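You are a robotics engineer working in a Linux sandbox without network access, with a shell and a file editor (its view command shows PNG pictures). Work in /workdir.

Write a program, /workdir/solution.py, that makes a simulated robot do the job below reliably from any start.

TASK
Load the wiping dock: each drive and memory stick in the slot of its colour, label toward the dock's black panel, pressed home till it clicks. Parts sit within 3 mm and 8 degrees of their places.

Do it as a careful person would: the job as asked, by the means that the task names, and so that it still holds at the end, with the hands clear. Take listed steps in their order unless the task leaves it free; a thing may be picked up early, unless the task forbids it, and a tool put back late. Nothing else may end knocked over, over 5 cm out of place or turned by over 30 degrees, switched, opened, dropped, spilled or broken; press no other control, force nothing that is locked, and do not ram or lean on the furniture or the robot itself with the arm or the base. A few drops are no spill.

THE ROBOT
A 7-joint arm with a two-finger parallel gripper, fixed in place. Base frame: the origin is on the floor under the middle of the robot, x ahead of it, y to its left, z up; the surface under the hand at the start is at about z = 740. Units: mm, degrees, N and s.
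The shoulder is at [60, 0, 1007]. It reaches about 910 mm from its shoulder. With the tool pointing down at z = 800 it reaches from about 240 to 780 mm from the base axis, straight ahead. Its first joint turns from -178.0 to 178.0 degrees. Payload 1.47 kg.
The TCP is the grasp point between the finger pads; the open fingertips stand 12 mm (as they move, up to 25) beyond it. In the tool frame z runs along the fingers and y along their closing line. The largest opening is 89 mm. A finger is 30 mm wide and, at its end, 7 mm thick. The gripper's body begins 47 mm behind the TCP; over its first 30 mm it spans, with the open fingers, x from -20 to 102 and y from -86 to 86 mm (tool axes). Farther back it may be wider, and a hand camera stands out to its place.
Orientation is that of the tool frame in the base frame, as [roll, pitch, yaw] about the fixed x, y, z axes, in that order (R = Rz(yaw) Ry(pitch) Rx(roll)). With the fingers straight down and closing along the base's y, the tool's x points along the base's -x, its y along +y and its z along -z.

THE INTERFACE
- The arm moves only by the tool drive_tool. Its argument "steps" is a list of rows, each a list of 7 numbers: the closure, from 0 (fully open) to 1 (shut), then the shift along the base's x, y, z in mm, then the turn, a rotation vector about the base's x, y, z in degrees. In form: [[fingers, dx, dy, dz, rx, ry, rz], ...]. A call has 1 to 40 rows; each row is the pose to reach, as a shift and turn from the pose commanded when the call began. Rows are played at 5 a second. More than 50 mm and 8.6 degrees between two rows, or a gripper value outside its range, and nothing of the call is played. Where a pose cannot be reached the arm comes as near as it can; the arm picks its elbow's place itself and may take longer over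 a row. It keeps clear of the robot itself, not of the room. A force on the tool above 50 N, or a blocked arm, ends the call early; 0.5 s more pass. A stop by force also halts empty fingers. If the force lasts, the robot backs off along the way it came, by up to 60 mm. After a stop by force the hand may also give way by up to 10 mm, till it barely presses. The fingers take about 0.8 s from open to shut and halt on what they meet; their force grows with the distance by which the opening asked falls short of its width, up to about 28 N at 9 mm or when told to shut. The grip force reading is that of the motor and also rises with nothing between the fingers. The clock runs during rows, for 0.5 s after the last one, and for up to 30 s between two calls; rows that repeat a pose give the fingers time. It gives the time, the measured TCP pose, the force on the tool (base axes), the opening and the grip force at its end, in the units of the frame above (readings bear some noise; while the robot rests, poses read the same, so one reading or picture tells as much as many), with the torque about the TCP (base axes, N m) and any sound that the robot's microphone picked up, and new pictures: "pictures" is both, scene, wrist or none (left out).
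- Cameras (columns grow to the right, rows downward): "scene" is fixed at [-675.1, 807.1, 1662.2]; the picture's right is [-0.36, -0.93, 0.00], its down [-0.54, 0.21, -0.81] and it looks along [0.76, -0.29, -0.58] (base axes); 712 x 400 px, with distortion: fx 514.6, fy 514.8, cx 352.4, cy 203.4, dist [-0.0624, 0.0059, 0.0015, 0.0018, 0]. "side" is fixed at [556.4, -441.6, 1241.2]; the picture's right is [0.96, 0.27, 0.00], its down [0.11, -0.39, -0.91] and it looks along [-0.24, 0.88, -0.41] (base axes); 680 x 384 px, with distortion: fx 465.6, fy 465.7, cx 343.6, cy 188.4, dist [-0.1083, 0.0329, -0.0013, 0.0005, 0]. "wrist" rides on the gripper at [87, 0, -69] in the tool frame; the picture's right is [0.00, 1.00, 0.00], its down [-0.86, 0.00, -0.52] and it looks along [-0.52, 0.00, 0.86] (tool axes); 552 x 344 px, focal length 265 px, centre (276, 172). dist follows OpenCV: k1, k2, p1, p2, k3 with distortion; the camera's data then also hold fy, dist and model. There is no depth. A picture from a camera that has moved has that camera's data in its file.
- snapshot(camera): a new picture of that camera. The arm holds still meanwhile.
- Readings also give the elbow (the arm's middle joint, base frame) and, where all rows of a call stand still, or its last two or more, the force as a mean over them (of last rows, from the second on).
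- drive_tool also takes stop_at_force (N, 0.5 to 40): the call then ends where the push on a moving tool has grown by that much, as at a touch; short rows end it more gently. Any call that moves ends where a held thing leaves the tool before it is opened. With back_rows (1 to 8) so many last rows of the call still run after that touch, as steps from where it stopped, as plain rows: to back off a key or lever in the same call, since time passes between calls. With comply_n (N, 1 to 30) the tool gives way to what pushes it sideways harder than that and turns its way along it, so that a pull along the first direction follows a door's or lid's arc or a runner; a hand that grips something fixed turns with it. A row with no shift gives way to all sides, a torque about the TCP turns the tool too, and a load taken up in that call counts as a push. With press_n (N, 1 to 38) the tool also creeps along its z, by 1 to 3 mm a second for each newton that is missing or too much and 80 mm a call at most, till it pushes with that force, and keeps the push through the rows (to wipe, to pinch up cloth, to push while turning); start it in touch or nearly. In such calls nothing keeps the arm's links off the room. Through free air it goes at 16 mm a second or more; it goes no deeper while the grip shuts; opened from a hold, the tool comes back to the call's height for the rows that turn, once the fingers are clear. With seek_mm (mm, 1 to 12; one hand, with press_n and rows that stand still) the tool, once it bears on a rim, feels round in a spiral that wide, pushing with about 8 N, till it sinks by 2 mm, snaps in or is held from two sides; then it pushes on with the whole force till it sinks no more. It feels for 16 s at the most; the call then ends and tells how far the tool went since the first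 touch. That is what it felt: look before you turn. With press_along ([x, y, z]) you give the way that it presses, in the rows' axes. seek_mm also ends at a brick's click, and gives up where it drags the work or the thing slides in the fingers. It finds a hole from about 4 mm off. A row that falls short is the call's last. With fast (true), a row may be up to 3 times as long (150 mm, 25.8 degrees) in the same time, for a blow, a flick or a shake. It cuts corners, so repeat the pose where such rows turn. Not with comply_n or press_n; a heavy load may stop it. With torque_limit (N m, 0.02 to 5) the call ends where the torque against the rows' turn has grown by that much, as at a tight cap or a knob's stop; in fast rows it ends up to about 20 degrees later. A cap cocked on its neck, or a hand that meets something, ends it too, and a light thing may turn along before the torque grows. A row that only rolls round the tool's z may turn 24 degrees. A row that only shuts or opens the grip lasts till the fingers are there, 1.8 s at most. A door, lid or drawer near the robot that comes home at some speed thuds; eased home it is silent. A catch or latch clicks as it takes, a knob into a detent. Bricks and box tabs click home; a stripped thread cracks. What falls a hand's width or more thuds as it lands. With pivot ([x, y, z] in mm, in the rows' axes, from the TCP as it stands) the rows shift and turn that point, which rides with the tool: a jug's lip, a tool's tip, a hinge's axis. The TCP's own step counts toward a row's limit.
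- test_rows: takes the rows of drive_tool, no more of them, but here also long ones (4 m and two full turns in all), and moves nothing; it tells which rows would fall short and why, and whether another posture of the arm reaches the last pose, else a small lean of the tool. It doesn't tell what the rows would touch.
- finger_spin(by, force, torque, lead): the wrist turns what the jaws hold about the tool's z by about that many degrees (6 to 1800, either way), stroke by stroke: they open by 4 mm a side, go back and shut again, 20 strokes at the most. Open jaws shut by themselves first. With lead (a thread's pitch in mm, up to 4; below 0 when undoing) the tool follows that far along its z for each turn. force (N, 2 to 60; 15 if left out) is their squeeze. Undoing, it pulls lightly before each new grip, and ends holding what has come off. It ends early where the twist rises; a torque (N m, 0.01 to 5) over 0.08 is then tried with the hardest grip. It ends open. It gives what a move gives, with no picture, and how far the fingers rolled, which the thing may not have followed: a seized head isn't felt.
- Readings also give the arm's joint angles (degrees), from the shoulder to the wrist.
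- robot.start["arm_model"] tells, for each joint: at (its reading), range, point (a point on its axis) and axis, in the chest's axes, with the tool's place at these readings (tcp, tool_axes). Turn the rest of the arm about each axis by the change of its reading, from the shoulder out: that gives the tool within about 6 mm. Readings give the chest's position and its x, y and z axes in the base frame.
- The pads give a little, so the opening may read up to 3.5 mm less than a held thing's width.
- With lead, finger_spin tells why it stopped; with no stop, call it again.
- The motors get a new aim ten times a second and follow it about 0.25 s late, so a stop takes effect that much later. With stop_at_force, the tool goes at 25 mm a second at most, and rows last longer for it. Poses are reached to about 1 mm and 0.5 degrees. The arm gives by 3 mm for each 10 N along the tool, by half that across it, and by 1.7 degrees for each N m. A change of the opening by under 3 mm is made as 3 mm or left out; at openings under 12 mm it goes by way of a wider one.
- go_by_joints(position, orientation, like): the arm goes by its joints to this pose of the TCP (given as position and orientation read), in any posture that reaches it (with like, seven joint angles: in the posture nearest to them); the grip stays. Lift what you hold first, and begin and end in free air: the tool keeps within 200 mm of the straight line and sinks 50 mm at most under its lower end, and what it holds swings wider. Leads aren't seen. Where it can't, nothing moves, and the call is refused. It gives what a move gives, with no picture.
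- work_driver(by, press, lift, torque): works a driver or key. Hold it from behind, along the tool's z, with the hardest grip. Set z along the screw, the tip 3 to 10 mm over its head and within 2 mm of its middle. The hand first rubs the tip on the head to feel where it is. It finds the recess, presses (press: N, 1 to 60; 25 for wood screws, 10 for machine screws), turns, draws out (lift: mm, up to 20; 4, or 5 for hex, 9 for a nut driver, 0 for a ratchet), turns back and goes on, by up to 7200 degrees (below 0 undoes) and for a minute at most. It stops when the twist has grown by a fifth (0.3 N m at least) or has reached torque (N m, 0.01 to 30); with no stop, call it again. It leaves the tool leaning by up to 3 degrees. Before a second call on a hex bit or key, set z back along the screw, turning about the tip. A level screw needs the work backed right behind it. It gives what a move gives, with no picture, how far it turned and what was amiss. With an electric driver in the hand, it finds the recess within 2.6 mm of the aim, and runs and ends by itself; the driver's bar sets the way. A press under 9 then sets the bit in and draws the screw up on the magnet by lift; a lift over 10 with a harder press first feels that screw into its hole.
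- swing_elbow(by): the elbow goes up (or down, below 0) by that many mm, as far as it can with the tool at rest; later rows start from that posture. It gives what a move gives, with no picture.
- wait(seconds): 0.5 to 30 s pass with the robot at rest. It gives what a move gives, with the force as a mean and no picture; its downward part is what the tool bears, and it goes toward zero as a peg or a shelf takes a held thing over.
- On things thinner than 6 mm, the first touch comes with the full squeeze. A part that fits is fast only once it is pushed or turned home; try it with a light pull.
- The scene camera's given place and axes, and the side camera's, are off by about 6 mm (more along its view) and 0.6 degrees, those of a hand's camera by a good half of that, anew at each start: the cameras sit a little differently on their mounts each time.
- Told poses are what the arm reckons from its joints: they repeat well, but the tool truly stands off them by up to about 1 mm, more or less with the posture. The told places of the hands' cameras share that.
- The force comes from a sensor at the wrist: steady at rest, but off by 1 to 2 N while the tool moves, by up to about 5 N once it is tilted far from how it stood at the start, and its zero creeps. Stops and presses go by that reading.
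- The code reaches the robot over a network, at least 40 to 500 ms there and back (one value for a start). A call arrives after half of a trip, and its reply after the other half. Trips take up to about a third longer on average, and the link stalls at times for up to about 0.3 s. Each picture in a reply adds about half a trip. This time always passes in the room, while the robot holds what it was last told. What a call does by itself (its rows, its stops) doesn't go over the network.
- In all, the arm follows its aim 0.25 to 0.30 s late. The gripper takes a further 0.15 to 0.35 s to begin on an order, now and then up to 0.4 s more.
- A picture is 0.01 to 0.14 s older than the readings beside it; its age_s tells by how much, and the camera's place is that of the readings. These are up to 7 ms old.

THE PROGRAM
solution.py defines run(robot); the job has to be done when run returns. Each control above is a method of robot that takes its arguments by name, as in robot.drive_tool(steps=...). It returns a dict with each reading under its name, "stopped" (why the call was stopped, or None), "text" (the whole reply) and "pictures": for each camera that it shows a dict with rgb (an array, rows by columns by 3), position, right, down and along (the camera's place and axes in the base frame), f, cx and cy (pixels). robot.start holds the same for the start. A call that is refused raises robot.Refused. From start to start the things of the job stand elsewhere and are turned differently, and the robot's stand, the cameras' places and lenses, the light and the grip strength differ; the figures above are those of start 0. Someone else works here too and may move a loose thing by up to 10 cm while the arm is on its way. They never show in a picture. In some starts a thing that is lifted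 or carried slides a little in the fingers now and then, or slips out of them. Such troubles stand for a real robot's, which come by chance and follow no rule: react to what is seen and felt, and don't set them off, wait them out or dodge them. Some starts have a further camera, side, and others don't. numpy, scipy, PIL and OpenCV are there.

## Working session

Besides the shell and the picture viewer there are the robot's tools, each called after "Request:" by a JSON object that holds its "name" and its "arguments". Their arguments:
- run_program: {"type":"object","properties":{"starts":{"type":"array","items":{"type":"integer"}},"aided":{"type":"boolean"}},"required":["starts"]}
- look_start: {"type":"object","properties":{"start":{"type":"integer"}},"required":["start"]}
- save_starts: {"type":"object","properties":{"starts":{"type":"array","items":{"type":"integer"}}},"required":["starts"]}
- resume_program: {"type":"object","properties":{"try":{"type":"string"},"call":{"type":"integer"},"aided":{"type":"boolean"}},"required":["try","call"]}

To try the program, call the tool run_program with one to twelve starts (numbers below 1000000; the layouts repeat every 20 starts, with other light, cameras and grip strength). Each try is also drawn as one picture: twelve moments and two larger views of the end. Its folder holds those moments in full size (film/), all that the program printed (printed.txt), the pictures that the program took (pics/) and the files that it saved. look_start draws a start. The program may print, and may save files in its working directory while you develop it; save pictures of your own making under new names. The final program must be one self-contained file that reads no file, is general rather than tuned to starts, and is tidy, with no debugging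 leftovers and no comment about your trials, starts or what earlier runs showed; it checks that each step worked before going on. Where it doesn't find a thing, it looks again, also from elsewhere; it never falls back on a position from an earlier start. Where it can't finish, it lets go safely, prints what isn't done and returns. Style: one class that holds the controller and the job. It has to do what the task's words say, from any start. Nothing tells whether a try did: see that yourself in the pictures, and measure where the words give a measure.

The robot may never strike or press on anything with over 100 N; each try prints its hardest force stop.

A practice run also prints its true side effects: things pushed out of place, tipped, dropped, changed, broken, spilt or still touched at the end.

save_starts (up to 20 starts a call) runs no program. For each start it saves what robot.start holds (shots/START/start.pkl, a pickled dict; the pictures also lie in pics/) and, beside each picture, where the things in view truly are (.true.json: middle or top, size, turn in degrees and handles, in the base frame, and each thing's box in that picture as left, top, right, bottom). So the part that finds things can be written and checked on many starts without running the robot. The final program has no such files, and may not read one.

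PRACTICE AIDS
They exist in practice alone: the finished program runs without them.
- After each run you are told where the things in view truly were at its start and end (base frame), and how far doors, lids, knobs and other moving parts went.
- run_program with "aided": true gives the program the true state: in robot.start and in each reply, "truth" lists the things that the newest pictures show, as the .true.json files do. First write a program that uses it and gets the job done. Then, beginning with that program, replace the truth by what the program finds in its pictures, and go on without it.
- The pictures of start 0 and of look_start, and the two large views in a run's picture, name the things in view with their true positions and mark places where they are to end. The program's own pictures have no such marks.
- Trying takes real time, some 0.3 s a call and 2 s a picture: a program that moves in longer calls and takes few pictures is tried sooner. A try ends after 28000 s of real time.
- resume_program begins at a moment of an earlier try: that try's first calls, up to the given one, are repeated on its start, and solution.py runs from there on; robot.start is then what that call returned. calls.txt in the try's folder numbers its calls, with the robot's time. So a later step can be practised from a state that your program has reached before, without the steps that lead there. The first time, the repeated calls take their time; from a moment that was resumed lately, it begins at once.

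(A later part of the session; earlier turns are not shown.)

```bash
cd /workdir && cat src/core.py | head -420
```

```text
# ---------------------------------------------------------------- the arm

LONGEST_STRETCH = 634.0
STIFFNESS = 1.6
TRAVEL_HEIGHT = 345.0
SHALLOWEST_GRIP = 15.0
SURVEYS = ((520, (90, 50, 10)), (570, (-10, 30, 70, 110)), (430, (100, 60, 20, -20)))
# Shifts along and across a slot that are tried in turn till a part's foot goes in.
FEELING = ((0, 0), (0, 0), (0, 1.5), (0, -1.5), (2.5, 0), (-2.5, 0))


class Trouble(Exception):
    """A step did not work."""


def hand(place, heading, tilt, lean=0.0):
    """A pose of the hand: pointing down, camera toward heading, fingertips tilted that way and leaning sideways."""
    return np.array([*place[:3], heading, tilt, lean], float)


def tool_axes(heading, tilt, lean=0.0):
    return turn("z", heading) @ turn("x", lean) @ DOWNWARD @ turn("y", tilt)


def tool_angles(axes):
    """Heading, tilt and lean of a hand with these axes."""
    return np.degrees([np.arctan2(axes[0, 1], -axes[1, 1]), np.arctan2(axes[2, 0], -axes[2, 2]),
                       np.arcsin(np.clip(-axes[2, 1], -1, 1))])


def rotation_between(start, end):
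    return Rotation.from_matrix(end @ start.T).as_rotvec(degrees=True)


def shifted(pose, shift):
    return np.concatenate([pose[:3] + shift, pose[3:]])


def at_height(pose, height):
    return shifted(pose, (height - pose[2]) * UP)


def hand_pose(top, heading, grip):
    """The hand's pose that has a part upright, with its top there, in this grip."""
    return hand(top[:3] + turn("z", heading) @ grip[:3], heading, grip[3])


def grip_at(kind, tilt):
    """The usual grip: across a part's thickness, from its top, as deep as the palm allows."""
    room_under_palm = 32 * np.cos(np.radians(tilt)) - 20 * np.sin(np.radians(tilt))
    return np.array([0, 0, -min(kind.sink, room_under_palm), tilt])


def way_out(pose):
    """The most upward direction in which the open fingers slide off what is between them."""
    return tool_axes(pose[3], 0, pose[5]) @ -UP


def stands_at(part, pose, rise, lean):
    """Whether a part's foot is where it would be at a pose, or up to rise above, and it leans by less than this."""
    offset = part.origin - pose[:3] + part.size[2] * (UP - part.axes[:, 2])
    return (part.axes[2, 2] > np.cos(np.radians(lean)) and abs(part.axes[:, 0] @ level(pose[3])) > 0.9
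            and np.linalg.norm(offset[:2]) < 8 and -5 < offset[2] < rise)


def fingertip(opening):
    """How far the fingertips stand beyond the TCP."""
    return 25.7 - 13 * ((opening - 16) / 73) ** 2


def hand_spheres(opening):
    """Centres (tool frame) and radii of spheres that make up the hand."""
    tip = fingertip(opening)
    spheres = [(0, y, -69, 26) for y in (-36, -12, 12, 36)] + [(0, y, -120, 43) for y in (-18, 18)]
    spheres += [(0, 0, z, 50) for z in (-170, -210, -250)] + [(90, 0, -80, 26), (58, 0, -110, 15), (-46, 0, -104, 29)]
    finger = [(tip - 1, 1, 1), (tip - 1, 8, 1), (tip - 10, 6, 6), (tip - 20, 8, 8), (tip - 33, 11, 11),
              (tip - 48, 20, 14), (tip - 65, 29, 15), (-70, 29, 15)]
    spheres += [(x * (15.5 - radius), side * (opening / 2 + out), z, radius)
                for z, out, radius in finger for side in (-1, 1) for x in (-1, -0.5, 0, 0.5, 1)]
    return np.array(spheres)[:, :3], np.array(spheres)[:, 3]


def carried_along(pose, start, end):
    """Where the hand is once the part that it holds has gone from one pose to another."""
    change = end.axes @ start.axes.T
    return hand(end.origin + change @ (pose[:3] - start.origin), *tool_angles(change @ tool_axes(*pose[3:])))


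class DockLoader:
    """Drives the arm and loads the dock."""

    def __init__(self, robot):
        self.robot = robot
        self.shoulder = np.array(robot.start["chest position"]) + [60, 0, 0]
        self.table = TABLE
        self.mount, self.white = np.zeros(6), None
        self.dock, self.dock_moved = None, False
        self.overview = []
        self.held, self.stands, self.fallen = None, {}, {}
        self.inserted, self.home = [], []
        self.closure = 0.0
        self.rest, self.heard_click = np.zeros(3), False
        self.pose = hand(np.zeros(3), self.bearing(robot.start["position"]) - robot.start["joint angles"][6], 0)
        self.note(robot.start)

    # ------------------------------------------------------------ controller

    def note(self, reply):
        self.axes = Rotation.from_euler("xyz", reply["orientation"], degrees=True).as_matrix()
        heading, tilt, lean = tool_angles(self.axes)
        self.pose = hand(reply["position"], self.pose[3] + wrap(heading - self.pose[3]), tilt, lean)
        self.force, self.joints, self.opening = np.array(reply["wrist_force"]), reply["joint angles"], reply["opening"]
        self.heard_click |= any(line.startswith("heard") and ("snap" in line or "click" in line)
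                                for line in reply["text"].splitlines())

    def drive(self, rows, **options):
        """Play rows of shift and turn; tell whether they ran to their end."""
        try:
            reply = self.robot.drive_tool(steps=[[self.closure, *map(float, row)] for row in rows], **options)
        except self.robot.Refused as refusal:
            raise Trouble(f"a move was refused: {refusal}") from None
        self.note(reply)
        if self.held and self.opening < self.held.span - 5:
            self.fallen[self.held.colour], self.held = self.pose[:3], None
            raise Trouble("it slipped out of the fingers")
        return not reply["stopped"]

    def bearing(self, place):
        return np.degrees(np.arctan2(place[1] - self.shoulder[1], place[0] - self.shoulder[0]))

    def move(self, *poses, careful=False, leeway=12):
        """Go through these poses, easing in and out; a careful move stops at a light touch."""
        corners = np.array([self.pose, *poses], float)
        for pose in corners[1:]:
            pose[3] = self.bearing(pose) + wrap(pose[3] - self.bearing(pose))
        steps = np.diff(corners, axis=0)
        lengths = np.maximum(np.linalg.norm(steps[:, :3], axis=1) / (6 if careful else 45),
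                             np.linalg.norm(steps[:, 3:], axis=1) / (3 if careful else 7)) + 1e-6
        marks = np.concatenate([[0], np.cumsum(lengths)])
        shares = np.linspace(0, 1, int(np.ceil(marks[-1] * (1 if careful else 1.5))) + 1)[1:]
        if not careful:
            shares = shares ** 2 * (3 - 2 * shares)
        path = np.array([np.interp([*shares * marks[-1], marks[-1]], marks, column) for column in corners.T]).T
        place, axes = self.pose[:3], self.axes
        for first in range(0, len(path), 20):
            piece = path[first:first + 20]
            rows = [[*(pose[:3] - place), *rotation_between(axes, tool_axes(*pose[3:]))] for pose in piece]
            if not self.drive(rows, **({"stop_at_force": 10} if careful else {})):
                raise Trouble("the hand was stopped on its way")
            place, axes = piece[-1, :3], tool_axes(*piece[-1, 3:])
            self.pose[3] = piece[-1, 3] + wrap(self.pose[3] - piece[-1, 3])
        if max(np.linalg.norm(self.pose[:3] - place), 2 * np.linalg.norm(rotation_between(self.axes, axes))) > leeway:
            raise Trouble("the arm fell short of a pose")

    def lookout(self, radius, bearing, tilt):
        """A pose high over the table."""
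        return at_height(hand(self.shoulder + radius * level(bearing), bearing, tilt), self.table + 393)

    def straighten(self, goal=None):
        """Undo any sideways drift of the elbow, so that the joints keep their room; end at goal, a high pose."""
        if goal is None and abs(self.joints[2]) < 25:
            return
        bearing = self.bearing(self.pose if goal is None else goal)
        self.rise()
        self.move(self.lookout(500, bearing, 20), leeway=100)
        goal = self.pose if goal is None else goal
        swing = wrap(bearing - goal[3])
        with suppress(self.robot.Refused):
            self.note(self.robot.go_by_joints(
                position=goal[:3].tolist(), like=[bearing, self.joints[1], 0, self.joints[3], 0, self.joints[5], swing],
                orientation=Rotation.from_matrix(tool_axes(*goal[3:])).as_euler("xyz", degrees=True).tolist()))
            self.pose[3] = bearing - swing + wrap(self.pose[3] - bearing + swing)

    def stretch(self, pose):
        """How far the arm has to stretch out for a pose."""
        along = tool_axes(*pose[3:])[:, 2]
        wrist = pose[:3] - 247 * along - self.shoulder
        return np.hypot(wrist @ along, np.linalg.norm(np.cross(wrist, along)) - 76)

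    def inward(self, pose, line):
        """The way along a level line that leads from a pose toward the robot."""
        return -level(line) * np.sign(level(line) @ level(self.bearing(pose)))

    def within_reach(self, pose, line=None):
        """The pose, drawn in along a level line (else straight toward the robot) as far as needed."""
        inward = self.inward(pose, self.bearing(pose) if line is None else line)
        options = [shifted(pose, inward * distance) for distance in range(0, 400, 2)]
        return next((option for option in options if self.stretch(option) <= LONGEST_STRETCH), pose)

    def way_up(self, pose, line=None, top=None):
        """Poses from just above this one up to the travel height, or to top."""
        heights = np.linspace(pose[2], max(pose[2], top or self.table + TRAVEL_HEIGHT), 7)[1:]
        return [self.within_reach(at_height(pose, height), line) for height in heights]

    def rise(self):
        if self.pose[2] < self.table + TRAVEL_HEIGHT - 5:
            self.move(*self.way_up(self.pose), leeway=np.inf)

    def can_reach(self, *poses):
        rows = [[self.closure, *(pose - self.pose)[:3].tolist(), *rotation_between(self.axes, tool_axes(*pose[3:])).tolist()]
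                for pose in poses]
        return "fall short" not in self.robot.test_rows(steps=rows)["text"]

    def set_opening(self, opening):
        self.closure = float(np.clip(1 - opening / 89, 0, 1))
        self.drive([[0] * 6] * 3)

    def look(self):
        """A view from the hand's camera, with a held part left out."""
        picture = self.robot.snapshot(camera="wrist")["pictures"]["wrist"]
        view = make_view(picture, self.opening, self.mount, self.white)
        if self.held and self.held.grip is not None:
            hide_held(view, self.held.kind, self.held.grip)
        return view

    def look_from(self, pose, line=None, careful=False):
        self.move(self.within_reach(pose, line), careful=careful, leeway=np.inf)
        return self.look()

    def push(self, force, goal, till_click=True):
        """Go down toward goal, giving way sideways, till it clicks or bears this force.

        Returns how far the hand has sunk since it first touched.
        """
        touched = None
        for _ in range(140):
            load = self.force - self.rest
            if touched is None and load[2] > 2:
                touched = self.pose[2]
            if (till_click and self.heard_click) or load[2] >= force or self.pose[2] <= goal[2]:
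                break
            if np.linalg.norm((goal - self.pose)[:2]) > 6:
                break
            if touched is None and np.linalg.norm(load) < 1:
                self.drive([[*0.4 * (goal - self.pose)[:2], -3, 0, 0, 0]])
            else:
                self.drive([[*np.clip(0.25 * load[:2], -1.5, 1.5), -np.clip((force - load[2]) / STIFFNESS, 1, 3), 0, 0, 0]])
        return 0.0 if touched is None else touched - self.pose[2]

    def ease_off(self):
        """Take the load off the hand."""
        for _ in range(4):
            load = self.force - self.rest
            if load[2] < 3 and np.linalg.norm(load[:2]) < 3.5:
                return
            self.drive([[*(0.15 * load[:2]), max(load[2] - 2, 0) / STIFFNESS * 0.8, 0, 0, 0]])

    def listen(self):
        """In free air: take the force's zero, and forget earlier clicks."""
        self.rest, self.heard_click = self.force, False

    # ------------------------------------------------------------ finding things

    def survey(self, round_):
        """Look over the table from high up."""
        radius, bearings = SURVEYS[round_ % len(SURVEYS)]
        self.rise()
        self.overview = [self.look_from(self.lookout(radius, bearing, 31)) for bearing in bearings]

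    def find_dock(self):
        """Find the dock; the first time, also calibrate the hand's camera on its rims."""
        self.set_opening(0)
        for round_ in range(2 * len(SURVEYS)):
            self.survey(round_)
            height = self.table + DOCK_SIZE[2]
            (pose, score), view = max(((search_dock(view, height), view) for view in self.overview),
                                      key=lambda item: item[0][1])
            if score < 0.4:
                continue
            if self.dock is None:
                self.white = dock_white([view], pose)
            bearing = self.bearing(pose)
            near = pose[:3] - 30 * level(bearing)
            views = [self.look_from(hand(near + 150 * side * level(bearing + 90) + 265 * UP, bearing, 25))
                     for side in (-1, 1)]
            for view in views:
                self.hide_inserted(view, pose)
            fit = fit_dock(views, pose, self.mount, reaches=(12, 8, 5, 3))
            if self.dock is None:
                if fit.support > 40 and self.calibrate(fit.pose, views):
                    return
            elif fit.support > max(40, 0.5 * fit.in_view):
                self.dock, self.dock_moved = fit.pose, False
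                return
        raise Trouble("the dock was not found")

    def calibrate(self, pose, views):
        bearing = self.bearing(pose)
        above = pose[:3] - 30 * level(bearing) + 190 * UP
        views = views + [self.look_from(hand(above, bearing + swing, 0)) for swing in (110, 35, -35, -110)]
        self.rise()
        fit = fit_dock(views, pose, self.mount, calibrate=True, reaches=(8, 5, 3, 2))
        if fit.support < 700:
            return False
        self.dock, self.mount, self.white = fit.pose, fit.mount, dock_white(views, fit.pose)
        self.table = self.dock[2] - DOCK_SIZE[2]
        return True

    def hide_inserted(self, view, dock):
        for colour in self.inserted:
            kind = SLOTS[colour][0]
            corners = box_corners(kind.width / 2 + 1, kind.thick / 2 + 1, kind.depth - kind.height, 1)
            hide(view, placed(corners, seat(colour, dock)))

    def without_dock(self, views):
        views = [make_view(*view.source, self.mount, self.white) for view in views]
        for view in views:
            hide(view, placed(box_corners(*DOCK_SIZE[:2] / 2, -1, 0), self.dock))
            self.hide_inserted(view, self.dock)
        return views

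    def follow_dock(self, view, update=True):
        """Check in a view that the dock has not been moved, and bring its pose up to date."""
        self.hide_inserted(view, self.dock)
        fit = fit_dock([view], self.dock, self.mount)
        if update and fit.in_view >= 30 and fit.support >= 0.6 * fit.in_view:
            self.dock = fit.pose
        elif fit.in_view >= 60 and fit.support < 0.3 * fit.in_view:
            self.dock_moved = True
            raise Trouble("the dock is no longer where it was")

    def take_stock(self, views, near=None, radius=np.inf):
        """Note where the waiting parts stand; sticks are too small to be trusted from afar."""
        for colour in SLOTS:
            if colour not in [*self.inserted, *self.fallen] and (near is not None or SLOTS[colour][0] is not STICK):
                found = find_standing(views, colour, self.table, near, radius)
                if found and found.quality > 0.3:
                    self.stands[colour] = found.pose

    def obstacles(self, but):
        """The dock, the holders and all parts but one, as boxes."""
        boxes = [(self.dock, DOCK_SIZE)]
        for colour, (kind, _) in SLOTS.items():
            if colour in self.inserted:
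                boxes.append((seat(colour, self.dock), size_of(kind)))
            elif colour in self.stands and colour != but and colour not in self.fallen:
                boxes.append((self.stands[colour], size_of(kind)))
        for large in (False, True):
            group = [(pose, SLOTS[colour][0]) for colour, pose in self.stands.items() if (SLOTS[colour][0] is DESKTOP) == large]
            if group:
                yaw = max(group, key=lambda item: item[1].width)[0][3]
                corners = np.vstack([placed(box_corners(kind.width / 2, kind.thick / 2, 0, 0), pose) for pose, kind in group])
                corners = corners @ turn("z", yaw)
                middle = turn("z", yaw) @ (corners.max(axis=0) + corners.min(axis=0)) / 2
                boxes.append((np.array([*middle[:2], self.table + HOLDER_HEIGHT, yaw]),
                              np.array([*np.ptp(corners, axis=0)[:2] + 36, HOLDER_HEIGHT])))
        return boxes

    def facing_away(self, pose):
        """The heading along a part that has the camera on the side away from the robot."""
        return pose[3] + (180 if abs(wrap(pose[3] - self.bearing(pose))) > 90 else 0)

    def guesses(self, colour):
        """Places worth a closer look; sticks are small, so the laptop drives beside them lead the way."""
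        guides = [c for c in SLOTS if SLOTS[c][0] is LAPTOP and SLOTS[colour][0] is STICK]
        yield from [self.stands[guide] for guide in [colour, *guides] if guide in self.stands][:2]
        for round_ in range(len(SURVEYS)):
            self.survey(round_)
            views = self.without_dock(self.overview)
            for guide in [*guides, colour]:
                found = find_standing(views, guide, self.table, self.dock, 520)
                if found and found.quality > 0.25 and self.within_area(found.pose):
                    yield found.pose

    def within_area(self, place):
        return 300 < np.linalg.norm((place[:3] - self.shoulder)[:2]) < 860

    def side_views(self, pose, offset):
        """Views of both broad faces of a part that stands at this pose."""
        heading = self.facing_away(pose)
        middle = hand([*pose[:2], max(self.table + 305, pose[2] + 145)] - 50 * level(heading), heading, 20)
        sides = [shifted(middle, side * offset * level(heading + 90)) for side in (-1, 1)]
        sides.sort(key=lambda side: np.linalg.norm((side - self.pose)[:3]))
        return [self.look_from(side, heading) for side in sides]

    def locate(self, colour):
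        """The pose of a part in its holder, looked at from both sides to tell where its label is."""
        for guess in self.guesses(colour):
            for offset in (100, 100, 140):
                views = self.side_views(guess, offset)
                for view in views:
                    self.follow_dock(view, update=False)
                views = self.without_dock(views)
                found = find_standing(views, colour, self.table, guess, 220)
                if not found or found.quality < 0.15 or not self.within_area(found.pose):
                    break
                evidence = label_evidence(views, colour, turn("z", found.pose[3]), found.pose[:3])
                if np.linalg.norm((found.pose - guess)[:2]) < 25 and abs(evidence) > 0.3:
                    if colour not in self.stands or np.linalg.norm((found.pose - self.stands[colour])[:2]) > 10:
                        self.take_stock(views, found.pose, 200)
                    return found.pose + [0, 0, 0, 180 * (evidence < 0)]
                guess = found.pose
        raise Trouble("it was not found")

    def measure_grip(self, firm=False):
        """See how the held part lies in the fingers by now; return the view, with the part left out."""
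        view, held = self.look(), self.held
        fit = fit_held(view, held.colour, held.known, firm)
        held.grip = fit.grip if fit.score > 0.55 else held.known
        held.doubtful = fit.score <= 0.55 or max(abs(held.grip - held.known)[[0, 2]]) > 3
        hide_held(view, held.kind, held.grip)
        return view

    # ------------------------------------------------------------ the job

    def plan_grip(self, colour, pose):
        """A deep grip, tilted so that the arm reaches both the part and its slot."""
        kind = SLOTS[colour][0]
        heading = self.facing_away(pose)

        def cost(grip):
            pick = hand_pose(pose[:3] + 35 * UP, heading, grip)
            place = hand_pose(seat(colour, self.dock)[:3] + (kind.depth + 20) * UP, self.dock[3] + heading - pose[3], grip)
            return max(self.stretch(pick), self.stretch(place), LONGEST_STRETCH - 12) + 0.1 * abs(grip[3] - 14)

        return min((grip_at(kind, tilt) for tilt in range(10 if kind is STICK else 0, 37, 2)), key=cost)

    def foot_height(self):
```

```bash
cd /workdir && sed -n 420,860p src/core.py
```

```text
    def foot_height(self):
        return self.pose[2] - self.held.grip[2] - self.held.kind.height

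    def holding(self, mouth, height):
        """The hand's pose that has the held part upright, with its foot this high over a slot's mouth."""
        return hand_pose(mouth[:3] + (height + self.held.kind.height) * UP, mouth[3] + self.held.flip, self.held.grip)

    def dock_mouth(self):
        return np.array([*placed([*SLOTS[self.held.colour][1], 0], self.dock), self.dock[3]])

    def beside_slot(self):
        """A pose over the dock's top, to one side of the slot, where the camera sees both the slot and the held part."""
        inward = self.inward(self.dock, self.dock[3] + 90)
        options = [shifted(self.holding(self.dock_mouth(), 25), distance * inward) for distance in (30, -30, 20)]
        return next((pose for pose in options
                     if self.stretch(pose) <= LONGEST_STRETCH and self.highest_near(pose, 10) <= self.dock[2]), options[-1])

    def take(self, colour, span, grip=None, flip=0.0):
        """Shut the fingers on a part that is this thick between them; flip is the hand's heading against its yaw."""
        self.set_opening(0)
        if not span - 4 < self.opening < span + 3:
            self.set_opening(span + 12)
            raise Trouble("the fingers missed it")
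        self.held = Record(colour=colour, kind=SLOTS[colour][0], span=span, grip=grip, known=grip, flip=flip, doubtful=False)

    def pick(self, colour):
        kind = SLOTS[colour][0]
        self.set_opening(kind.thick + 20)
        pose = self.locate(colour)
        grip = self.plan_grip(colour, pose)
        hover = self.within_reach(hand_pose(pose[:3] + (45 - grip[2]) * UP, self.facing_away(pose), grip), pose[3])
        way = self.way_up(hover, pose[3])[::-1]
        self.move(way[0])
        for stop in (way[:2], way[2:] + [hover]):
            self.move(*stop)
            found = refine_standing(self.without_dock([self.look()]), colour, pose, 3.0)
            if found.share < 0.3:
                raise Trouble("it is no longer where it was")
            pose = found.pose
        heading = self.facing_away(pose)
        target = hand_pose(pose, heading, grip)
        self.move(self.within_reach(shifted(target, (35 - grip[2]) * UP), heading))
        self.listen()
        self.move(shifted(target, (25 - grip[2]) * UP), target, careful=True)
        self.stands[colour] = pose
        self.take(colour, kind.thick, grip, heading - pose[3])

    def lift(self):
        """Draw the held part out of its holder; one that has stayed behind is let go there."""
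        holder = at_height(self.stands[self.held.colour], self.table + HOLDER_HEIGHT)
        self.move(self.holding(holder, 15), careful=True)
        self.measure_grip()
        if self.foot_height() < holder[2] - 3:
            self.put_down()
            raise Trouble("it did not come out of its holder")
        self.move(shifted(self.pose, max(0, holder[2] + 12 - self.foot_height()) * UP), careful=True)
        self.held.grip = np.array([*self.held.known[:2], self.held.grip[2], self.held.known[3]])

    def highest_near(self, pose, margin):
        """The highest top within a margin of the held part, with the hand at this pose."""
        kind = self.held.kind
        line = np.linspace((-0.5, 0, 0), (0.5, 0, 0), 9) * kind.width - [self.held.grip[0], 0, 0]
        return max([self.dock[2]] + [box[0][2] for box in self.obstacles(self.held.colour)
                                     if box_distances(placed(line, at_height(pose, box[0][2])), box).min() < kind.thick / 2 + margin])

    def go_low(self, goal, margin):
        """Go to above goal, guarded, with the held part's foot just clear of all that it passes within a margin."""
        heading = self.bearing(goal) + wrap(goal[3] - self.bearing(goal))
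        shares = np.linspace(0, 1, int(np.linalg.norm((goal - self.pose)[:2]) / 15 + abs(heading - self.pose[3]) / 5) + 3)

        def way_turning_at(share):
            way = self.pose + shares[:, None] * (goal - self.pose)
            way[:, 3] = np.interp(shares, [share, share + 0.5], [self.pose[3], heading])
            for _ in range(2):
                way = np.array([self.within_reach(pose) for pose in way])
                tops = [self.highest_near(pose, margin) for pose in way]
                way[:, 2] = np.maximum.accumulate(tops[::-1])[::-1] + 25 + self.pose[2] - self.foot_height()
            return way

        way = min(map(way_turning_at, (0, 0.25, 0.5)), key=lambda way: way[:, 2].sum())
        self.move(*self.way_up(self.pose, self.pose[3], way[0, 2]), *way[1:], careful=True)

    def carry(self):
        """Bring the held part to the dock's end, and from there along the rows of slots to beside its own."""
        along, end = level(self.dock[3]), (DOCK_SIZE[0] + self.held.kind.width) / 2 + 15
        start = np.clip((self.pose[:3] - self.dock[:3]) @ along, -end, end)
        self.go_low(shifted(self.beside_slot(), (start - SLOTS[self.held.colour][1][0]) * along), 25)
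        self.follow_dock(self.measure_grip(), update=False)
        self.go_low(self.beside_slot(), 8)

    def feel_foot(self):
        """Touch the dock's top with the held part, to learn how far it has slid."""
        held = self.held
        self.move(self.beside_slot(), careful=True)
        self.listen()
        self.push(3, shifted(self.pose, -45 * UP))
        if self.force[2] - self.rest[2] < 3:
            self.dock_moved = True
            raise Trouble("the dock is not under it")
        held.known = np.array([held.grip[0], 0, self.pose[2] - self.dock[2] - held.kind.height, held.grip[3]])
        self.move(shifted(self.pose, 25 * UP))
        self.follow_dock(self.measure_grip(firm=True))
        held.known = held.grip

    def enter(self, shift):
        """Lower the held part's foot lightly into its slot; tell whether it went in, else lift it again."""
        small = self.held.kind is STICK
        mouth = self.dock_mouth()
        mouth[:3] = placed([*shift, 0], mouth)
        self.move(self.holding(mouth, 20), careful=True)
        self.listen()
        self.push(2, self.holding(mouth, 5.5))
        if self.foot_height() < mouth[2] + 5.5:
            goal = self.holding(mouth, -5 if small else -10)
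            sunk = self.push(11 if small else 6, goal)
            if self.heard_click or self.pose[2] <= goal[2] or (small and sunk > 3 and self.foot_height() < mouth[2] - 2):
                return True
        self.ease_off()
        self.move(shifted(self.pose, 25 * UP))
        return False

    def insert(self):
        """Put the held part into its slot and press it home; failing that, stand it beside the slot."""
        colour, kind = self.held.colour, self.held.kind
        for attempt, shift in enumerate(FEELING):
            self.move(self.beside_slot(), careful=True)
            self.follow_dock(self.measure_grip())
            if attempt or self.held.doubtful:
                self.feel_foot()
            if self.held.grip[2] > SHALLOWEST_GRIP:
                break
            if not self.enter(shift):
                continue
            self.press_home(shifted(self.pose, -(kind.depth + 3) * UP))
            if not self.heard_click:
                self.measure_grip()
            if self.heard_click or self.foot_height() < self.dock[2] - kind.depth / 2:
                self.inserted.append(colour)
                if self.heard_click:
                    self.home.append(colour)
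                self.let_go()
                return
            self.move(shifted(self.pose, 30 * UP))
        self.move(self.beside_slot(), careful=True)
        self.put_down()
        raise Trouble("it has to be taken anew")

    def press_home(self, goal):
        self.push(34, goal)
        if self.heard_click:
            self.push(14, shifted(self.pose, -3 * UP), till_click=False)
        self.ease_off()

    def press_from_above(self, colour):
        """Press a part that stands in its slot with the shut fingertips."""
        self.set_opening(0)
        top = seat(colour, self.dock)
        views = self.side_views(top, 100)
        part = fit_seated(views, colour, self.dock)
        if part.share < 0.3:
            self.inserted.remove(colour)
            self.fallen[colour] = top[:3]
            raise Trouble("it is not in its slot")
        heading = self.facing_away(top)
        above = min((hand(part.origin + 20 * UP - fingertip(0) * tool_axes(heading, tilt)[:, 2], heading, tilt)
                     for tilt in range(0, 21, 2)), key=lambda pose: max(self.stretch(pose), LONGEST_STRETCH))
        way = self.way_up(above, heading + 90)[::-1]
        self.move(way[0])
        self.move(*way[1:], above, careful=True)
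        self.listen()
        self.press_home(at_height(above, top[2] + 15))
        self.home.append(colour)
        self.move(*self.way_up(shifted(self.pose, 20 * UP), heading + 90))

    def inspect(self):
        """Look at the parts in the dock from both sides; those that are off their seats no longer count as home."""
        self.set_opening(0)
        self.straighten()
        for kind in (DESKTOP, LAPTOP, STICK):
            group = [colour for colour in self.home if SLOTS[colour][0] is kind]
            if group:
                views = self.side_views(np.mean([seat(colour, self.dock) for colour in group], axis=0), 100)
                for colour in group:
                    part = fit_seated(views, colour, self.dock)
                    if part.share < 0.3 or part.offset > 2.5:
                        self.home.remove(colour)

    def let_go(self):
        held, self.held = self.held, None
        self.set_opening(held.span + 10)
        self.move(shifted(self.pose, 60 * UP), careful=True, leeway=40)
        self.rise()

    def put_down(self):
        """Lower the held part straight onto whatever is under it, and let go."""
        self.listen()
        self.push(3, at_height(self.pose, self.table))
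        self.ease_off()
        self.fallen[self.held.colour] = self.pose[:3]
        self.let_go()

    # ------------------------------------------------------------ a part that has fallen

    def look_for_fallen(self, colour):
        """Axes and origin of a fallen part, from views all round the place where it was lost."""
        kind, place = SLOTS[colour][0], self.fallen[colour]
        rim = box_corners(kind.rim[0] / 2 + 1.5, kind.rim[1] / 2 + 1.5, 0, 0) + [*SLOTS[colour][1], 0]
        height = self.table + max(230, DOCK_SIZE[2] + kind.height + 70)
        self.set_opening(89)
        for rise, radius in ((0, 100 + kind.height), (90, 350), (0, 100)):
            bearing = self.bearing(place)
            stops = [hand([*place[:2], height + rise] + out * level(bearing) + aside * level(bearing + 90), bearing, tilt)
                     for out, aside, tilt in ((-10, 0, 20), (-50, 110, 31), (-150, 0, 40), (-50, -110, 31))]
            self.move(self.way_up(stops[0])[-1], leeway=np.inf)
            views = [self.look_from(pose, careful=True) for pose in stops]
            self.rise()
            for view in views:
                self.follow_dock(view, update=False)
                hide(view, placed(rim, self.dock))
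            part = find_fallen(views, colour, place, radius, self.table, self.obstacles(colour))
            if part and self.within_area(part.middle):
                if not rise and np.linalg.norm((part.middle - place)[:2]) < 60:
                    return part
                place = self.fallen[colour] = part.middle
        raise Trouble("it was not found where it fell")

    def hand_room(self, pose, opening, boxes, shifts=np.zeros((1, 3)), part=None):
        """How far the hand is from the table, these boxes and a loose part, for each shift from a pose."""
        centres, radii = hand_spheres(opening)
        centres = centres @ tool_axes(*pose[3:]).T + pose[:3] + shifts[:, None]
        gaps = [centres[..., 2] - self.table] + [box_distances(centres, box) for box in boxes]
        if part:
            gaps.append(box_distances((centres - part.origin) @ part.axes, (np.zeros(4), part.size)) - 2)
        return (np.min(gaps, axis=0) - radii).min(axis=1)

    def comfortable(self, pose):
        return abs(wrap(pose[3] - self.bearing(pose))) < 160 and abs(pose[5]) < 40 and self.stretch(pose) <= LONGEST_STRETCH

    def label_outward(self, colour, part):
        """Turn a fallen part's axes so that its label is toward their -y; tell whether the label could be made out."""
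        pose = np.array([*part.origin, np.degrees(np.arctan2(part.axes[1, 0], part.axes[0, 0]))])
        for offset in (100, 140):
            evidence = label_evidence(self.side_views(pose, offset), colour, part.axes, part.origin)
            if abs(evidence) > 0.3:
                part.axes = part.axes @ turn("z", 180 * (evidence < 0))
                return True
        return False

    def grips_from_top(self, colour, part):
        """The usual grips that are free to take on a fallen part, the best first, each with its flip and the hand's pose."""
        kind, boxes = SLOTS[colour][0], self.obstacles(colour)
        over_slot = seat(colour, self.dock)[:3] + (kind.depth + 20) * UP
        for tilt, flip in product(sorted(range(0, 37, 4), key=lambda tilt: abs(tilt - 14)), (0, 180)):
            grip = grip_at(kind, tilt)
            pose = carried_along(hand_pose(np.zeros(3), flip, grip), Record(axes=np.eye(3), origin=np.zeros(3)), part)
            way_in = np.outer(range(0, 60, 5), way_out(pose))
            if (all(map(self.comfortable, (pose, shifted(pose, way_in[-1]), hand_pose(over_slot, self.dock[3] + flip, grip))))
                    and self.hand_room(pose, kind.thick + 12, boxes, way_in, part).min() > 0):
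                yield grip, flip, pose

    def other_grips(self, colour, part):
        """All other free grips on a fallen part; those that can stand it up come first, then the firmest."""
        boxes, grips = self.obstacles(colour), []
        centre = part.origin - part.axes[:, 2] * part.size[2] / 2
        for closing, span in zip(np.vstack([part.axes.T, -part.axes.T]), np.tile(part.size, 2)):
            heading, lean = np.degrees([np.arctan2(closing[0], -closing[1]), np.arcsin(np.clip(-closing[2], -1, 1))])
            for tilt, offset in product(range(-30, 41, 5), (0, -0.15, 0.15, -0.3, 0.3)):
                pose = hand(centre + offset * part.size[2] * level(heading), heading, tilt, lean)
                if span > 76 or not self.comfortable(shifted(pose, 40 * UP)):
                    continue
                way_in = np.outer(range(120), way_out(pose))
                blocked = np.flatnonzero(self.hand_room(pose, span + 12, boxes, way_in, part) < 0)
                pose = shifted(pose, (blocked.max(initial=-1) + 1) * way_out(pose))
                pad = np.array([(x, 0, z) for x in range(-14, 15, 2) for z in np.arange(fingertip(span) - 1, -8, -2)])
                pad = pad @ tool_axes(*pose[3:]).T + pose[:3] - centre
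                pad = pad[(abs(pad @ part.axes) < part.size / 2).all(axis=1)]
                if len(pad) < 10:
                    continue
                _, upright_tilt, upright_lean = tool_angles(part.axes.T @ tool_axes(*pose[3:]))
                stands_up = abs(upright_lean) < 5 and -25 <= upright_tilt <= 66
                lever = np.linalg.norm(pad.mean(axis=0)) * part.size.prod() / size_of(LAPTOP).prod()
                grips.append(Record(pose=pose, span=span, stands_up=stands_up,
                                    cost=(10 + lever) / np.sqrt(len(pad)) + 0.02 * abs(lean) + 0.005 * abs(tilt)))
        return sorted(grips, key=lambda grip: (not grip.stands_up, grip.cost))

    def placings(self, colour, part, grip):
        """Poses of the hand that stand a part on a free place of the dock or, failing that, lay it there."""
        boxes, options = self.obstacles(colour), []
        outline = box_surface(*part.size[:2] / 2, -part.size[2], 0, 12)[0]
        rests = [np.eye(3)] if grip.stands_up else [turn(axis, angle) for axis in "xy" for angle in (-90, 90)]
        for rest, along, yaw in product(rests, (-96, -66, -36, 7, 55, 103), range(0, 360, 10)):
            axes = turn("z", self.dock[3] + yaw) @ rest
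            centre = placed([along, 0, abs(axes[2]) @ part.size / 2], self.dock)
            goal = Record(axes=axes, origin=centre + axes[:, 2] * part.size[2] / 2, size=part.size)
            pose = carried_along(grip.pose, part, goal)
            swing = abs(wrap(pose[3] - self.bearing(pose)))
            if not self.comfortable(shifted(pose, 60 * UP)) or abs(pose[5]) > 5 or not -35 < pose[4] < (67 if swing < 40 else 42):
                continue
            around = min(box_distances(outline @ axes.T + goal.origin, box).min() for box in boxes[1:])
            room = self.hand_room(shifted(pose, (0 if grip.stands_up else 12) * UP), grip.span + 10, boxes)[0]
            if around > 15 and room > 0:
                options.append((0.2 * swing + 0.1 * abs(along) - min(around, 60), pose, goal))
        for _, pose, goal in sorted(options, key=lambda option: option[0])[:40]:
            if (grip.stands_up or any(other.stands_up for other in self.other_grips(colour, goal))) and self.can_reach(
                    at_height(pose, self.table + 250), pose):
                yield pose

    def grasp(self, colour, pose, span, *grip):
        """Take a fallen part, with the fingertips just off the surface that it lies on, and lift it clear."""
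        above = shifted(pose, 45 * way_out(pose))
        way = self.way_up(above)[::-1]
        self.straighten(self.within_reach(hand(way[0], way[0][3], 10)))
        self.set_opening(span + 12)
        self.move(way[0])
        self.move(*way[1:], above, shifted(pose, 5 * way_out(pose)), careful=True)
        self.listen()
        self.push(3, shifted(pose, -2 * UP), till_click=False)
        if self.pose[2] > pose[2] + 4:
            raise Trouble("the fingers do not get round it")
        self.move(shifted(self.pose, (1 + fingertip(span) - fingertip(span + 12)) * UP))
        self.take(colour, span, *grip)
        self.move(shifted(self.pose, 45 * way_out(self.pose)), careful=True)

    def take_upright(self, colour, part):
        """Take a fallen part from its top and hold it upright, clear of its neighbours; tell whether that is possible."""
        if not (any(self.grips_from_top(colour, part)) and self.label_outward(colour, part)):
            return False
        for grip, flip, pose in self.grips_from_top(colour, part):
            self.grasp(colour, pose, SLOTS[colour][0].thick, grip, flip)
            clear = self.highest_near(self.pose, 45) + 20 + self.pose[2] - self.foot_height()
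            self.move(*self.way_up(self.pose, top=clear), careful=True)
            self.move(self.within_reach(hand(self.pose, self.pose[3], grip[3])), careful=True)
            return True
        return False

    def stand_on_dock(self, colour, part):
        """Take a fallen part in any way and set it down on the dock, upright or at least nearer to that."""
        plans = ((grip, goal) for grip in self.other_grips(colour, part)[:12] for goal in self.placings(colour, part, grip))
        grip, goal = next(plans, (None, None))
        if grip is None:
            raise Trouble("it lies where the fingers cannot take it")
        self.grasp(colour, grip.pose, grip.span)
        self.move(*self.way_up(self.pose, top=self.table + 250), careful=True)
        above = self.within_reach(at_height(goal, self.table + 250))
        self.move(self.within_reach(hand(above, above[3], min(above[4], 20))), above, leeway=30)
        self.move(shifted(goal, 15 * UP), careful=True)
        self.put_down()

    def retrieve(self, colour):
        """Find a fallen part and take it again, unless it turns out to stand in its holder or in its slot."""
        kind = SLOTS[colour][0]
        for _ in range(5):
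            self.straighten()
            part = self.look_for_fallen(colour)
            if stands_at(part, seat(colour, self.dock), kind.depth - 3, 20):
                self.inserted.append(colour)
            elif not (stands_at(part, self.stands[colour], 4, 4) or self.take_upright(colour, part)):
                self.stand_on_dock(colour, part)
                continue
            del self.fallen[colour]
            return
        raise Trouble("it does not stay upright")

    # ------------------------------------------------------------ the whole job

    def load(self, colour):
        """Take a part on from wherever it is, till it has clicked home."""
        if self.dock_moved:
            self.find_dock()
        if colour in self.fallen and not self.held:
            self.retrieve(colour)
        if colour not in self.inserted and not self.held:
            self.straighten()
            self.pick(colour)
            self.lift()
        if self.held:
            self.fallen.pop(colour, None)
            self.carry()
            self.insert()
        if colour not in self.home:
            self.press_from_above(colour)

    def recover(self, keep):
        """After a step that did not work: get clear, and unless a part is to be kept in the hand, empty and up."""
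        with suppress(Trouble):
            self.move(shifted(self.pose, 25 * UP), leeway=np.inf)
            if self.held and keep and self.held.grip is not None:
                self.measure_grip()
                return
        with suppress(Trouble):
            if self.held:
                self.put_down()
        self.rise()

    def order(self):
        """Small parts first, so that the hand has room: far row first, and in it from the far end.

        Then the desktop drives, the one that stands nearer to the dock first.
        """
        inward = self.inward(self.dock, self.dock[3] + 90)
        small = [colour for colour in SLOTS if SLOTS[colour][0] is not DESKTOP]
        source = next((self.stands[colour] for colour in small if colour in self.stands), self.dock)
        small.sort(key=lambda colour: (SLOTS[colour][0].height, round(seat(colour, self.dock)[:3] @ inward),
                                       -np.linalg.norm((seat(colour, self.dock) - source)[:2])))
        large = [colour for colour in SLOTS if colour not in small]
        large.sort(key=lambda colour: np.linalg.norm((self.stands.get(colour, self.dock) - self.dock)[:2]))
        return small, large

    def load_all(self, colours):
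        for colour, tries_left in product(colours, (3, 2, 1, 0)):
            if colour not in self.home:
                try:
                    self.load(colour)
                except Trouble as trouble:
                    print(f"{colour}: {trouble}")
                    self.recover(keep=tries_left > 0)

    def work(self):
        self.move(shifted(self.pose, UP * max(0, self.table + 380 - self.pose[2])))
        self.move(hand(self.pose, self.bearing(self.pose), 20))
        self.find_dock()
        self.take_stock(self.without_dock(self.overview))
        small, large = self.order()
        for colours in (2 * small + large, small + large, self.inserted):
            self.load_all(list(colours))
            self.inspect()
            if len(self.home) == len(SLOTS):
                break

    def run(self):
        try:
            self.work()
        except Trouble as trouble:
            print(f"Stopping: {trouble}")
        missing = [f"{colour} {SLOTS[colour][0].name}" for colour in SLOTS if colour not in self.home]
        print("Not done: " + ", ".join(missing) if missing else "All eight parts clicked home.")


def run(robot):
    DockLoader(robot).run()
```

```bash
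cd /workdir && sed -n 312,556p src/vision.py
```

```text
def silhouette(view, kind, axes, origin):
    """Points on the outline of a part's coloured piece (own frame), with their image normals."""
    corners = box_corners(kind.width / 2 - kind.edge, kind.thick / 2 - kind.edge, kind.edge - kind.band, -kind.edge)
    pixels = project(view, corners @ axes.T + origin)
    hull = cv2.convexHull(pixels.astype(np.float32), returnPoints=False)[:, 0]
    points, normals = [np.zeros((0, 3))], [np.zeros((0, 2))]
    for first, second in zip(hull, np.roll(hull, -1)):
        step = pixels[second] - pixels[first]
        length = np.linalg.norm(step)
        if length > 3:
            normal = step[::-1] * [1, -1] / length
            normal *= np.sign(normal @ (pixels[first] - pixels.mean(axis=0)))
            shares = np.linspace(0.12, 0.88, int(np.clip(length / 2, 3, 30)))
            points.append(corners[first] + shares[:, None] * (corners[second] - corners[first]))
            normals.append(np.tile(normal, (len(shares), 1)))
    return np.vstack(points), np.vstack(normals)


def fit_part(views, colour, frame, state, spread, reaches=(4, 3, 2)):
    """Refine state, for which frame(state) gives a part's axes and origin, on its outline.

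    spread says how far each value is expected to lie from where it starts.
    Returns the state and the share of the outline in view that agrees with it.
    """
    kind = SLOTS[colour][0]
    start = state = np.array(state, float)

    def outline(view, points, normals, state):
        axes, origin = frame(state)
        points = points @ axes.T + origin
        rounding = kind.edge * view.f / np.maximum((points - view.place) @ view.axes[:, 2], 1.0)
        return project(view, points) + normals * rounding[:, None]

    def residuals(state):
        parts = [((outline(view, points, normals, state) - pixels) * normals).sum(axis=1)
                 for view, points, normals, pixels in edges]
        return np.concatenate(parts + [0.5 * (state - start) / spread])

    for reach in reaches:
        edges, in_view = [], 0
        for view in views:
            points, normals = silhouette(view, kind, *frame(state))
            pixels, found, seen = find_edges(view, colour, outline(view, points, normals, state), normals, reach)
            edges.append((view, points[found], normals[found], pixels[found]))
            in_view += seen.sum()
        if sum(len(e[1]) for e in edges) < 8:
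            return start, 0.0
        state = least_squares(residuals, state, loss="cauchy", f_scale=max(0.6, reach / 4)).x
    return state, (abs(residuals(state)[:-len(state)]) < 1.2).sum() / in_view


def standing_scores(views, colour, places, yaw):
    """How well a part that stands with its top at each of these places fills its colour."""
    kind = SLOTS[colour][0]
    half = np.array([kind.width, kind.thick, 0]) / 2
    axes = turn("z", yaw)
    top = np.array([[x, y, 0] for x in np.linspace(-0.8, 0.8, 7) for y in (-0.55, 0.55)]) * half
    total, weight = np.zeros(len(places)), np.zeros(len(places))
    for view in views:
        like = likeness(view, colour)
        inside = project(view, places[:, None] + top @ axes.T)
        seen = sample(view.clear, inside).mean(axis=1)
        score = sample(like, inside).sum(axis=1) / len(top) / np.maximum(seen, 0.5)
        for side in SIDES:
            along = np.cross(UP, side) * half
            edge = (side * half + np.array([-0.7, 0, 0.7])[:, None] * along) @ axes.T
            facing = ((view.place - places - edge[1]) @ (axes @ side) > 0)[:, None, None]
            outside = places[:, None] + edge + 3.5 * (axes @ side) - facing * kind.band * UP
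            score -= 0.3 * sample(like, project(view, outside)).mean(axis=1)
        total += score * seen ** 2
        weight += seen ** 2
    return total / (weight + 0.15)


def find_standing(views, colour, table, near=None, radius=np.inf):
    """The pose of a part that stands in its holder (yaw up to a half turn), or None."""
    kind = SLOTS[colour][0]
    height = table + kind.stand
    places = [np.zeros((0, 3))]
    for view in views:
        solid = cv2.erode(likeness(view, colour) * view.clear, np.ones((2, 2), np.uint8)) > 0.6
        places.append(on_plane(view, np.argwhere(solid)[:, ::-1] - 0.5, height))
    cell = 1.5 + kind.thick / 12
    places = np.unique(np.round(np.vstack(places) / cell), axis=0) * cell
    places[:, 2] = height
    places = places[np.linalg.norm(places[:, :2], axis=1) < 900]
    if near is not None:
        places = places[np.linalg.norm(places[:, :2] - near[:2], axis=1) < radius]
    if len(places) == 0:
        return None
    hits = sum(sample(likeness(view, colour), project(view, places)) for view in views)
    sights = sum(sample(view.clear, project(view, places)) for view in views)
    places = places[hits >= 0.5 * sights]
    if len(places) == 0:
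        return None
    yaws = np.arange(0, 180, 15.0 if kind is STICK else 5.0)
    scores = np.array([standing_scores(views, colour, places, yaw) for yaw in yaws])
    best = None
    for _ in range(4):
        row, column = np.unravel_index(scores.argmax(), scores.shape)
        if scores[row, column] < 0.35:
            break
        found = refine_standing(views, colour, np.array([*places[column], yaws[row]]))
        if best is None or found.quality > best.quality:
            best = found
        scores[:, np.linalg.norm(places - places[column], axis=1) < 15] = 0
    return best


def refine_standing(views, colour, pose, yaw_spread=10.0):
    height = pose[2]
    state, share = fit_part(views, colour, lambda s: (turn("z", s[2]), np.array([s[0], s[1], height])),
                            pose[[0, 1, 3]], np.array([10.0, 10.0, yaw_spread]))
    pose = np.array([state[0], state[1], height, state[2]])
    fill = standing_scores(views, colour, pose[None, :3], pose[3])[0]
    return Record(pose=pose, share=share, fill=fill, quality=share * max(fill, 0.0))


def fit_seated(views, colour, dock):
    """Where the top of a part that should be in its slot really is, and how far that is from its seat."""
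    kind = SLOTS[colour][0]
    home = seat(colour, dock)

    def frame(state):
        axes = turn("z", home[3]) @ turn("y", state[3])
        return axes, placed(state[:3], home) + kind.height * (axes[:, 2] - UP)

    starts = [[0, 0, rise, np.degrees(aside / kind.height)] for rise, aside in product((0, 5, 10), (0, -6, 6, -12, 12))]
    state, share = max((fit_part(views, colour, frame, start, np.array([1.5, 1.5, 5, 5])) for start in starts),
                       key=lambda fit: fit[1] - 0.005 * abs(fit[0][2]))
    origin = frame(state)[1]
    return Record(origin=origin, share=share, offset=np.linalg.norm(origin - home[:3]))


def label_evidence(views, colour, axes, origin):
    """Above 0 where the label of a part with these axes is toward its -y, below 0 where it is opposite."""
    kind = SLOTS[colour][0]

    def patch(image, view, side, across, down):
        points = [[sign * x * kind.width, side * kind.thick / 2, -z] for sign in (-1, 1)
                  for x in np.linspace(*across, 5) for z in np.linspace(*down, 9)]
        pixels = project(view, points @ axes.T + origin)
        return sample(image, pixels[sample(view.clear, pixels) > 0.99])

    paleness = []
    for side in (-1, 1):
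        view = max(views, key=lambda view: side * view.place @ axes[:, 1])
        if kind is STICK:
            label = patch(view.rgb, view, side, (0.03, 0.27), (11, 31))
            plain = patch(view.chroma, view, side, (0.03, 0.27), (11, 31))
        else:
            label = patch(view.light, view, side, (0.27, 0.37), (kind.band + 5, 1.8 * kind.band))
            plain = patch(view.light, view, side, (0.1, 0.37), (0.35 * kind.band, 0.8 * kind.band))
        if min(len(label), len(plain)) < 30 or side * (view.place - origin) @ axes[:, 1] < 35:
            return 0.0
        if kind is STICK:
            hue = np.array(CHROMA[colour][0])
            paleness.append(np.log(np.percentile(label.min(axis=1), 70) + 4) - np.median(plain @ hue) / (hue @ hue))
        else:
            paleness.append(np.log(np.median(label) / np.median(plain)))
    return paleness[0] - paleness[1]


# ---------------------------------------------------------------- the part in the hand

def held_frame(view, grip):
    """Axes (x toward the camera's side) and origin of the part in the fingers.

    A grip is the TCP's place in that frame and the tool's tilt against the part.
    """
    axes = view.tool_axes @ turn("y", -grip[3]) @ DOWNWARD
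    return axes, view.tool_place - grip[:3] @ axes.T


def hide_held(view, kind, grip):
    axes, origin = held_frame(view, grip)
    hide(view, box_corners(kind.width / 2 + 2, kind.thick / 2 + 1, -kind.height - 2, 0) @ axes.T + origin)


def held_model(kind):
    """What the camera sees of a held part: edges across it, edges along it, and lines on and off its faces."""
    x, y = kind.width / 2, kind.thick / 2

    def across(*places):
        return np.array([np.linspace((a, -share * y, z), (a, share * y, z), 8) for a, z, share in places])

    def along(stretches, out=0.0):
        return np.array([np.linspace((a, side * (y + out), b), (c, side * (y + out), d), 8)
                         for (a, b), (c, d) in stretches for side in (-1, 1)])

    if kind is STICK:
        cut = 0.3 * kind.edge
        return Record(across=across((cut - x, -cut, 0.5), (x - cut, -cut, 0.5), (x - cut, cut - kind.band, 0.5),
                                    (6.0, -kind.height, 0.25)),
                      along=along([((x - 1, 14 - kind.band), (x - 1, 2 - kind.band))]),
                      coloured=across(*[(x, -z, 0.4) for z in (4, 15, 30, 41)]),
                      uncoloured=np.zeros((0, 8, 3)), dark=np.zeros((0, 8, 3)),
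                      beyond=across((x + 2, -kind.height - 3, 0.8), (-x - 3, 0, 0.4)))
    body = kind.band + np.array([0.08, 0.5, 0.9]) * (kind.height - kind.band)
    top = [((x - 1, 0), (0.55 * x, 0)), ((0.5 * x, 0), (0, 0))]
    return Record(across=across((x, 0, 0.7), (x, -kind.band, 0.7), (x - 0.3, -kind.height, 0.7)),
                  along=np.concatenate([along([((x, -2), (x, 2 - kind.band))] + top),
                                        along([((x, -body[0]), (x, -body[2]))], -0.3)]),
                  coloured=np.concatenate([across((x - 0.8, 0, 0.7), (x, -0.2 * kind.band, 0.7), (x, -0.8 * kind.band, 0.7)),
                                           along(top, -0.7)]),
                  uncoloured=along(top, 0.9),
                  dark=across(*[(x, -z, 0.7) for z in body]),
                  beyond=across((x + 3, -kind.height, 0.7)))


def held_cues(view, colour):
    """Lines of the held part, each set with the image that should be bright there and its weight."""
    model = held_model(SLOTS[colour][0])
    logs = cv2.GaussianBlur(np.log(view.rgb + 15), (0, 0), 1.0)
    slopes = [np.linalg.norm(slope, axis=2) for slope in np.gradient(logs, axis=(0, 1))]
    hue = np.array(CHROMA[colour][1], np.float32)
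    agreement = view.chroma @ hue / np.linalg.norm(hue) / np.maximum(np.linalg.norm(view.chroma, axis=2), 0.2)
    coloured = np.clip((agreement - 0.5) / 0.4, 0, 1)
    dark = np.clip((0.6 - view.light) / 0.2, 0, 1) * np.clip((0.6 - np.linalg.norm(view.chroma, axis=2)) / 0.2, 0, 1)
    return [(model.across, slopes[0] / (slopes[0] + 0.06), 1.0), (model.along, slopes[1] / (slopes[1] + 0.06), 0.5),
            (model.coloured, coloured, 0.3), (model.uncoloured, 1 - coloured, 0.3), (model.dark, dark, 0.3),
            (model.beyond, np.clip(view.light / 0.5, 0, 1) * (1 - likeness(view, colour)), 0.4)]


def face_in_sight(view, kind, axes, x):
    """From 0 to 1, how well the camera sees past the top of a held part with the TCP at x."""
    return np.clip(((view.place - view.tool_place) @ axes[:, 0] + x - kind.width / 2) / 4, 0, 1)


def centred(grip, tilt):
    """The TCP's x on a part that has turned about the pads from this grip to another tilt."""
    return grip[0] - PAD_CENTRE * (np.sin(np.radians(tilt)) - np.sin(np.radians(grip[3])))


def search_held(view, colour, grip, firm):
    """The grip that explains a view best and its score, out of all that a slide from this grip can lead to."""
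    kind, cues = SLOTS[colour][0], held_cues(view, colour)
    cell, cells, steps = 0.4 if kind is STICK else 0.55, 800, np.arange(-80, 81)
    corner = np.array([-400, 0, -240]) * cell
    origins = np.stack(np.meshgrid(steps, [0], steps, indexing="ij"), axis=-1)[:, 0] * cell

    @cache
    def section(cue, y):
        """A cue's image as it falls on a plane parallel to the pads."""
        corners = np.array([[0, 0], [0, 1], [1, 0], [1, 1]], np.float32) * 80 + [240, 360]
```

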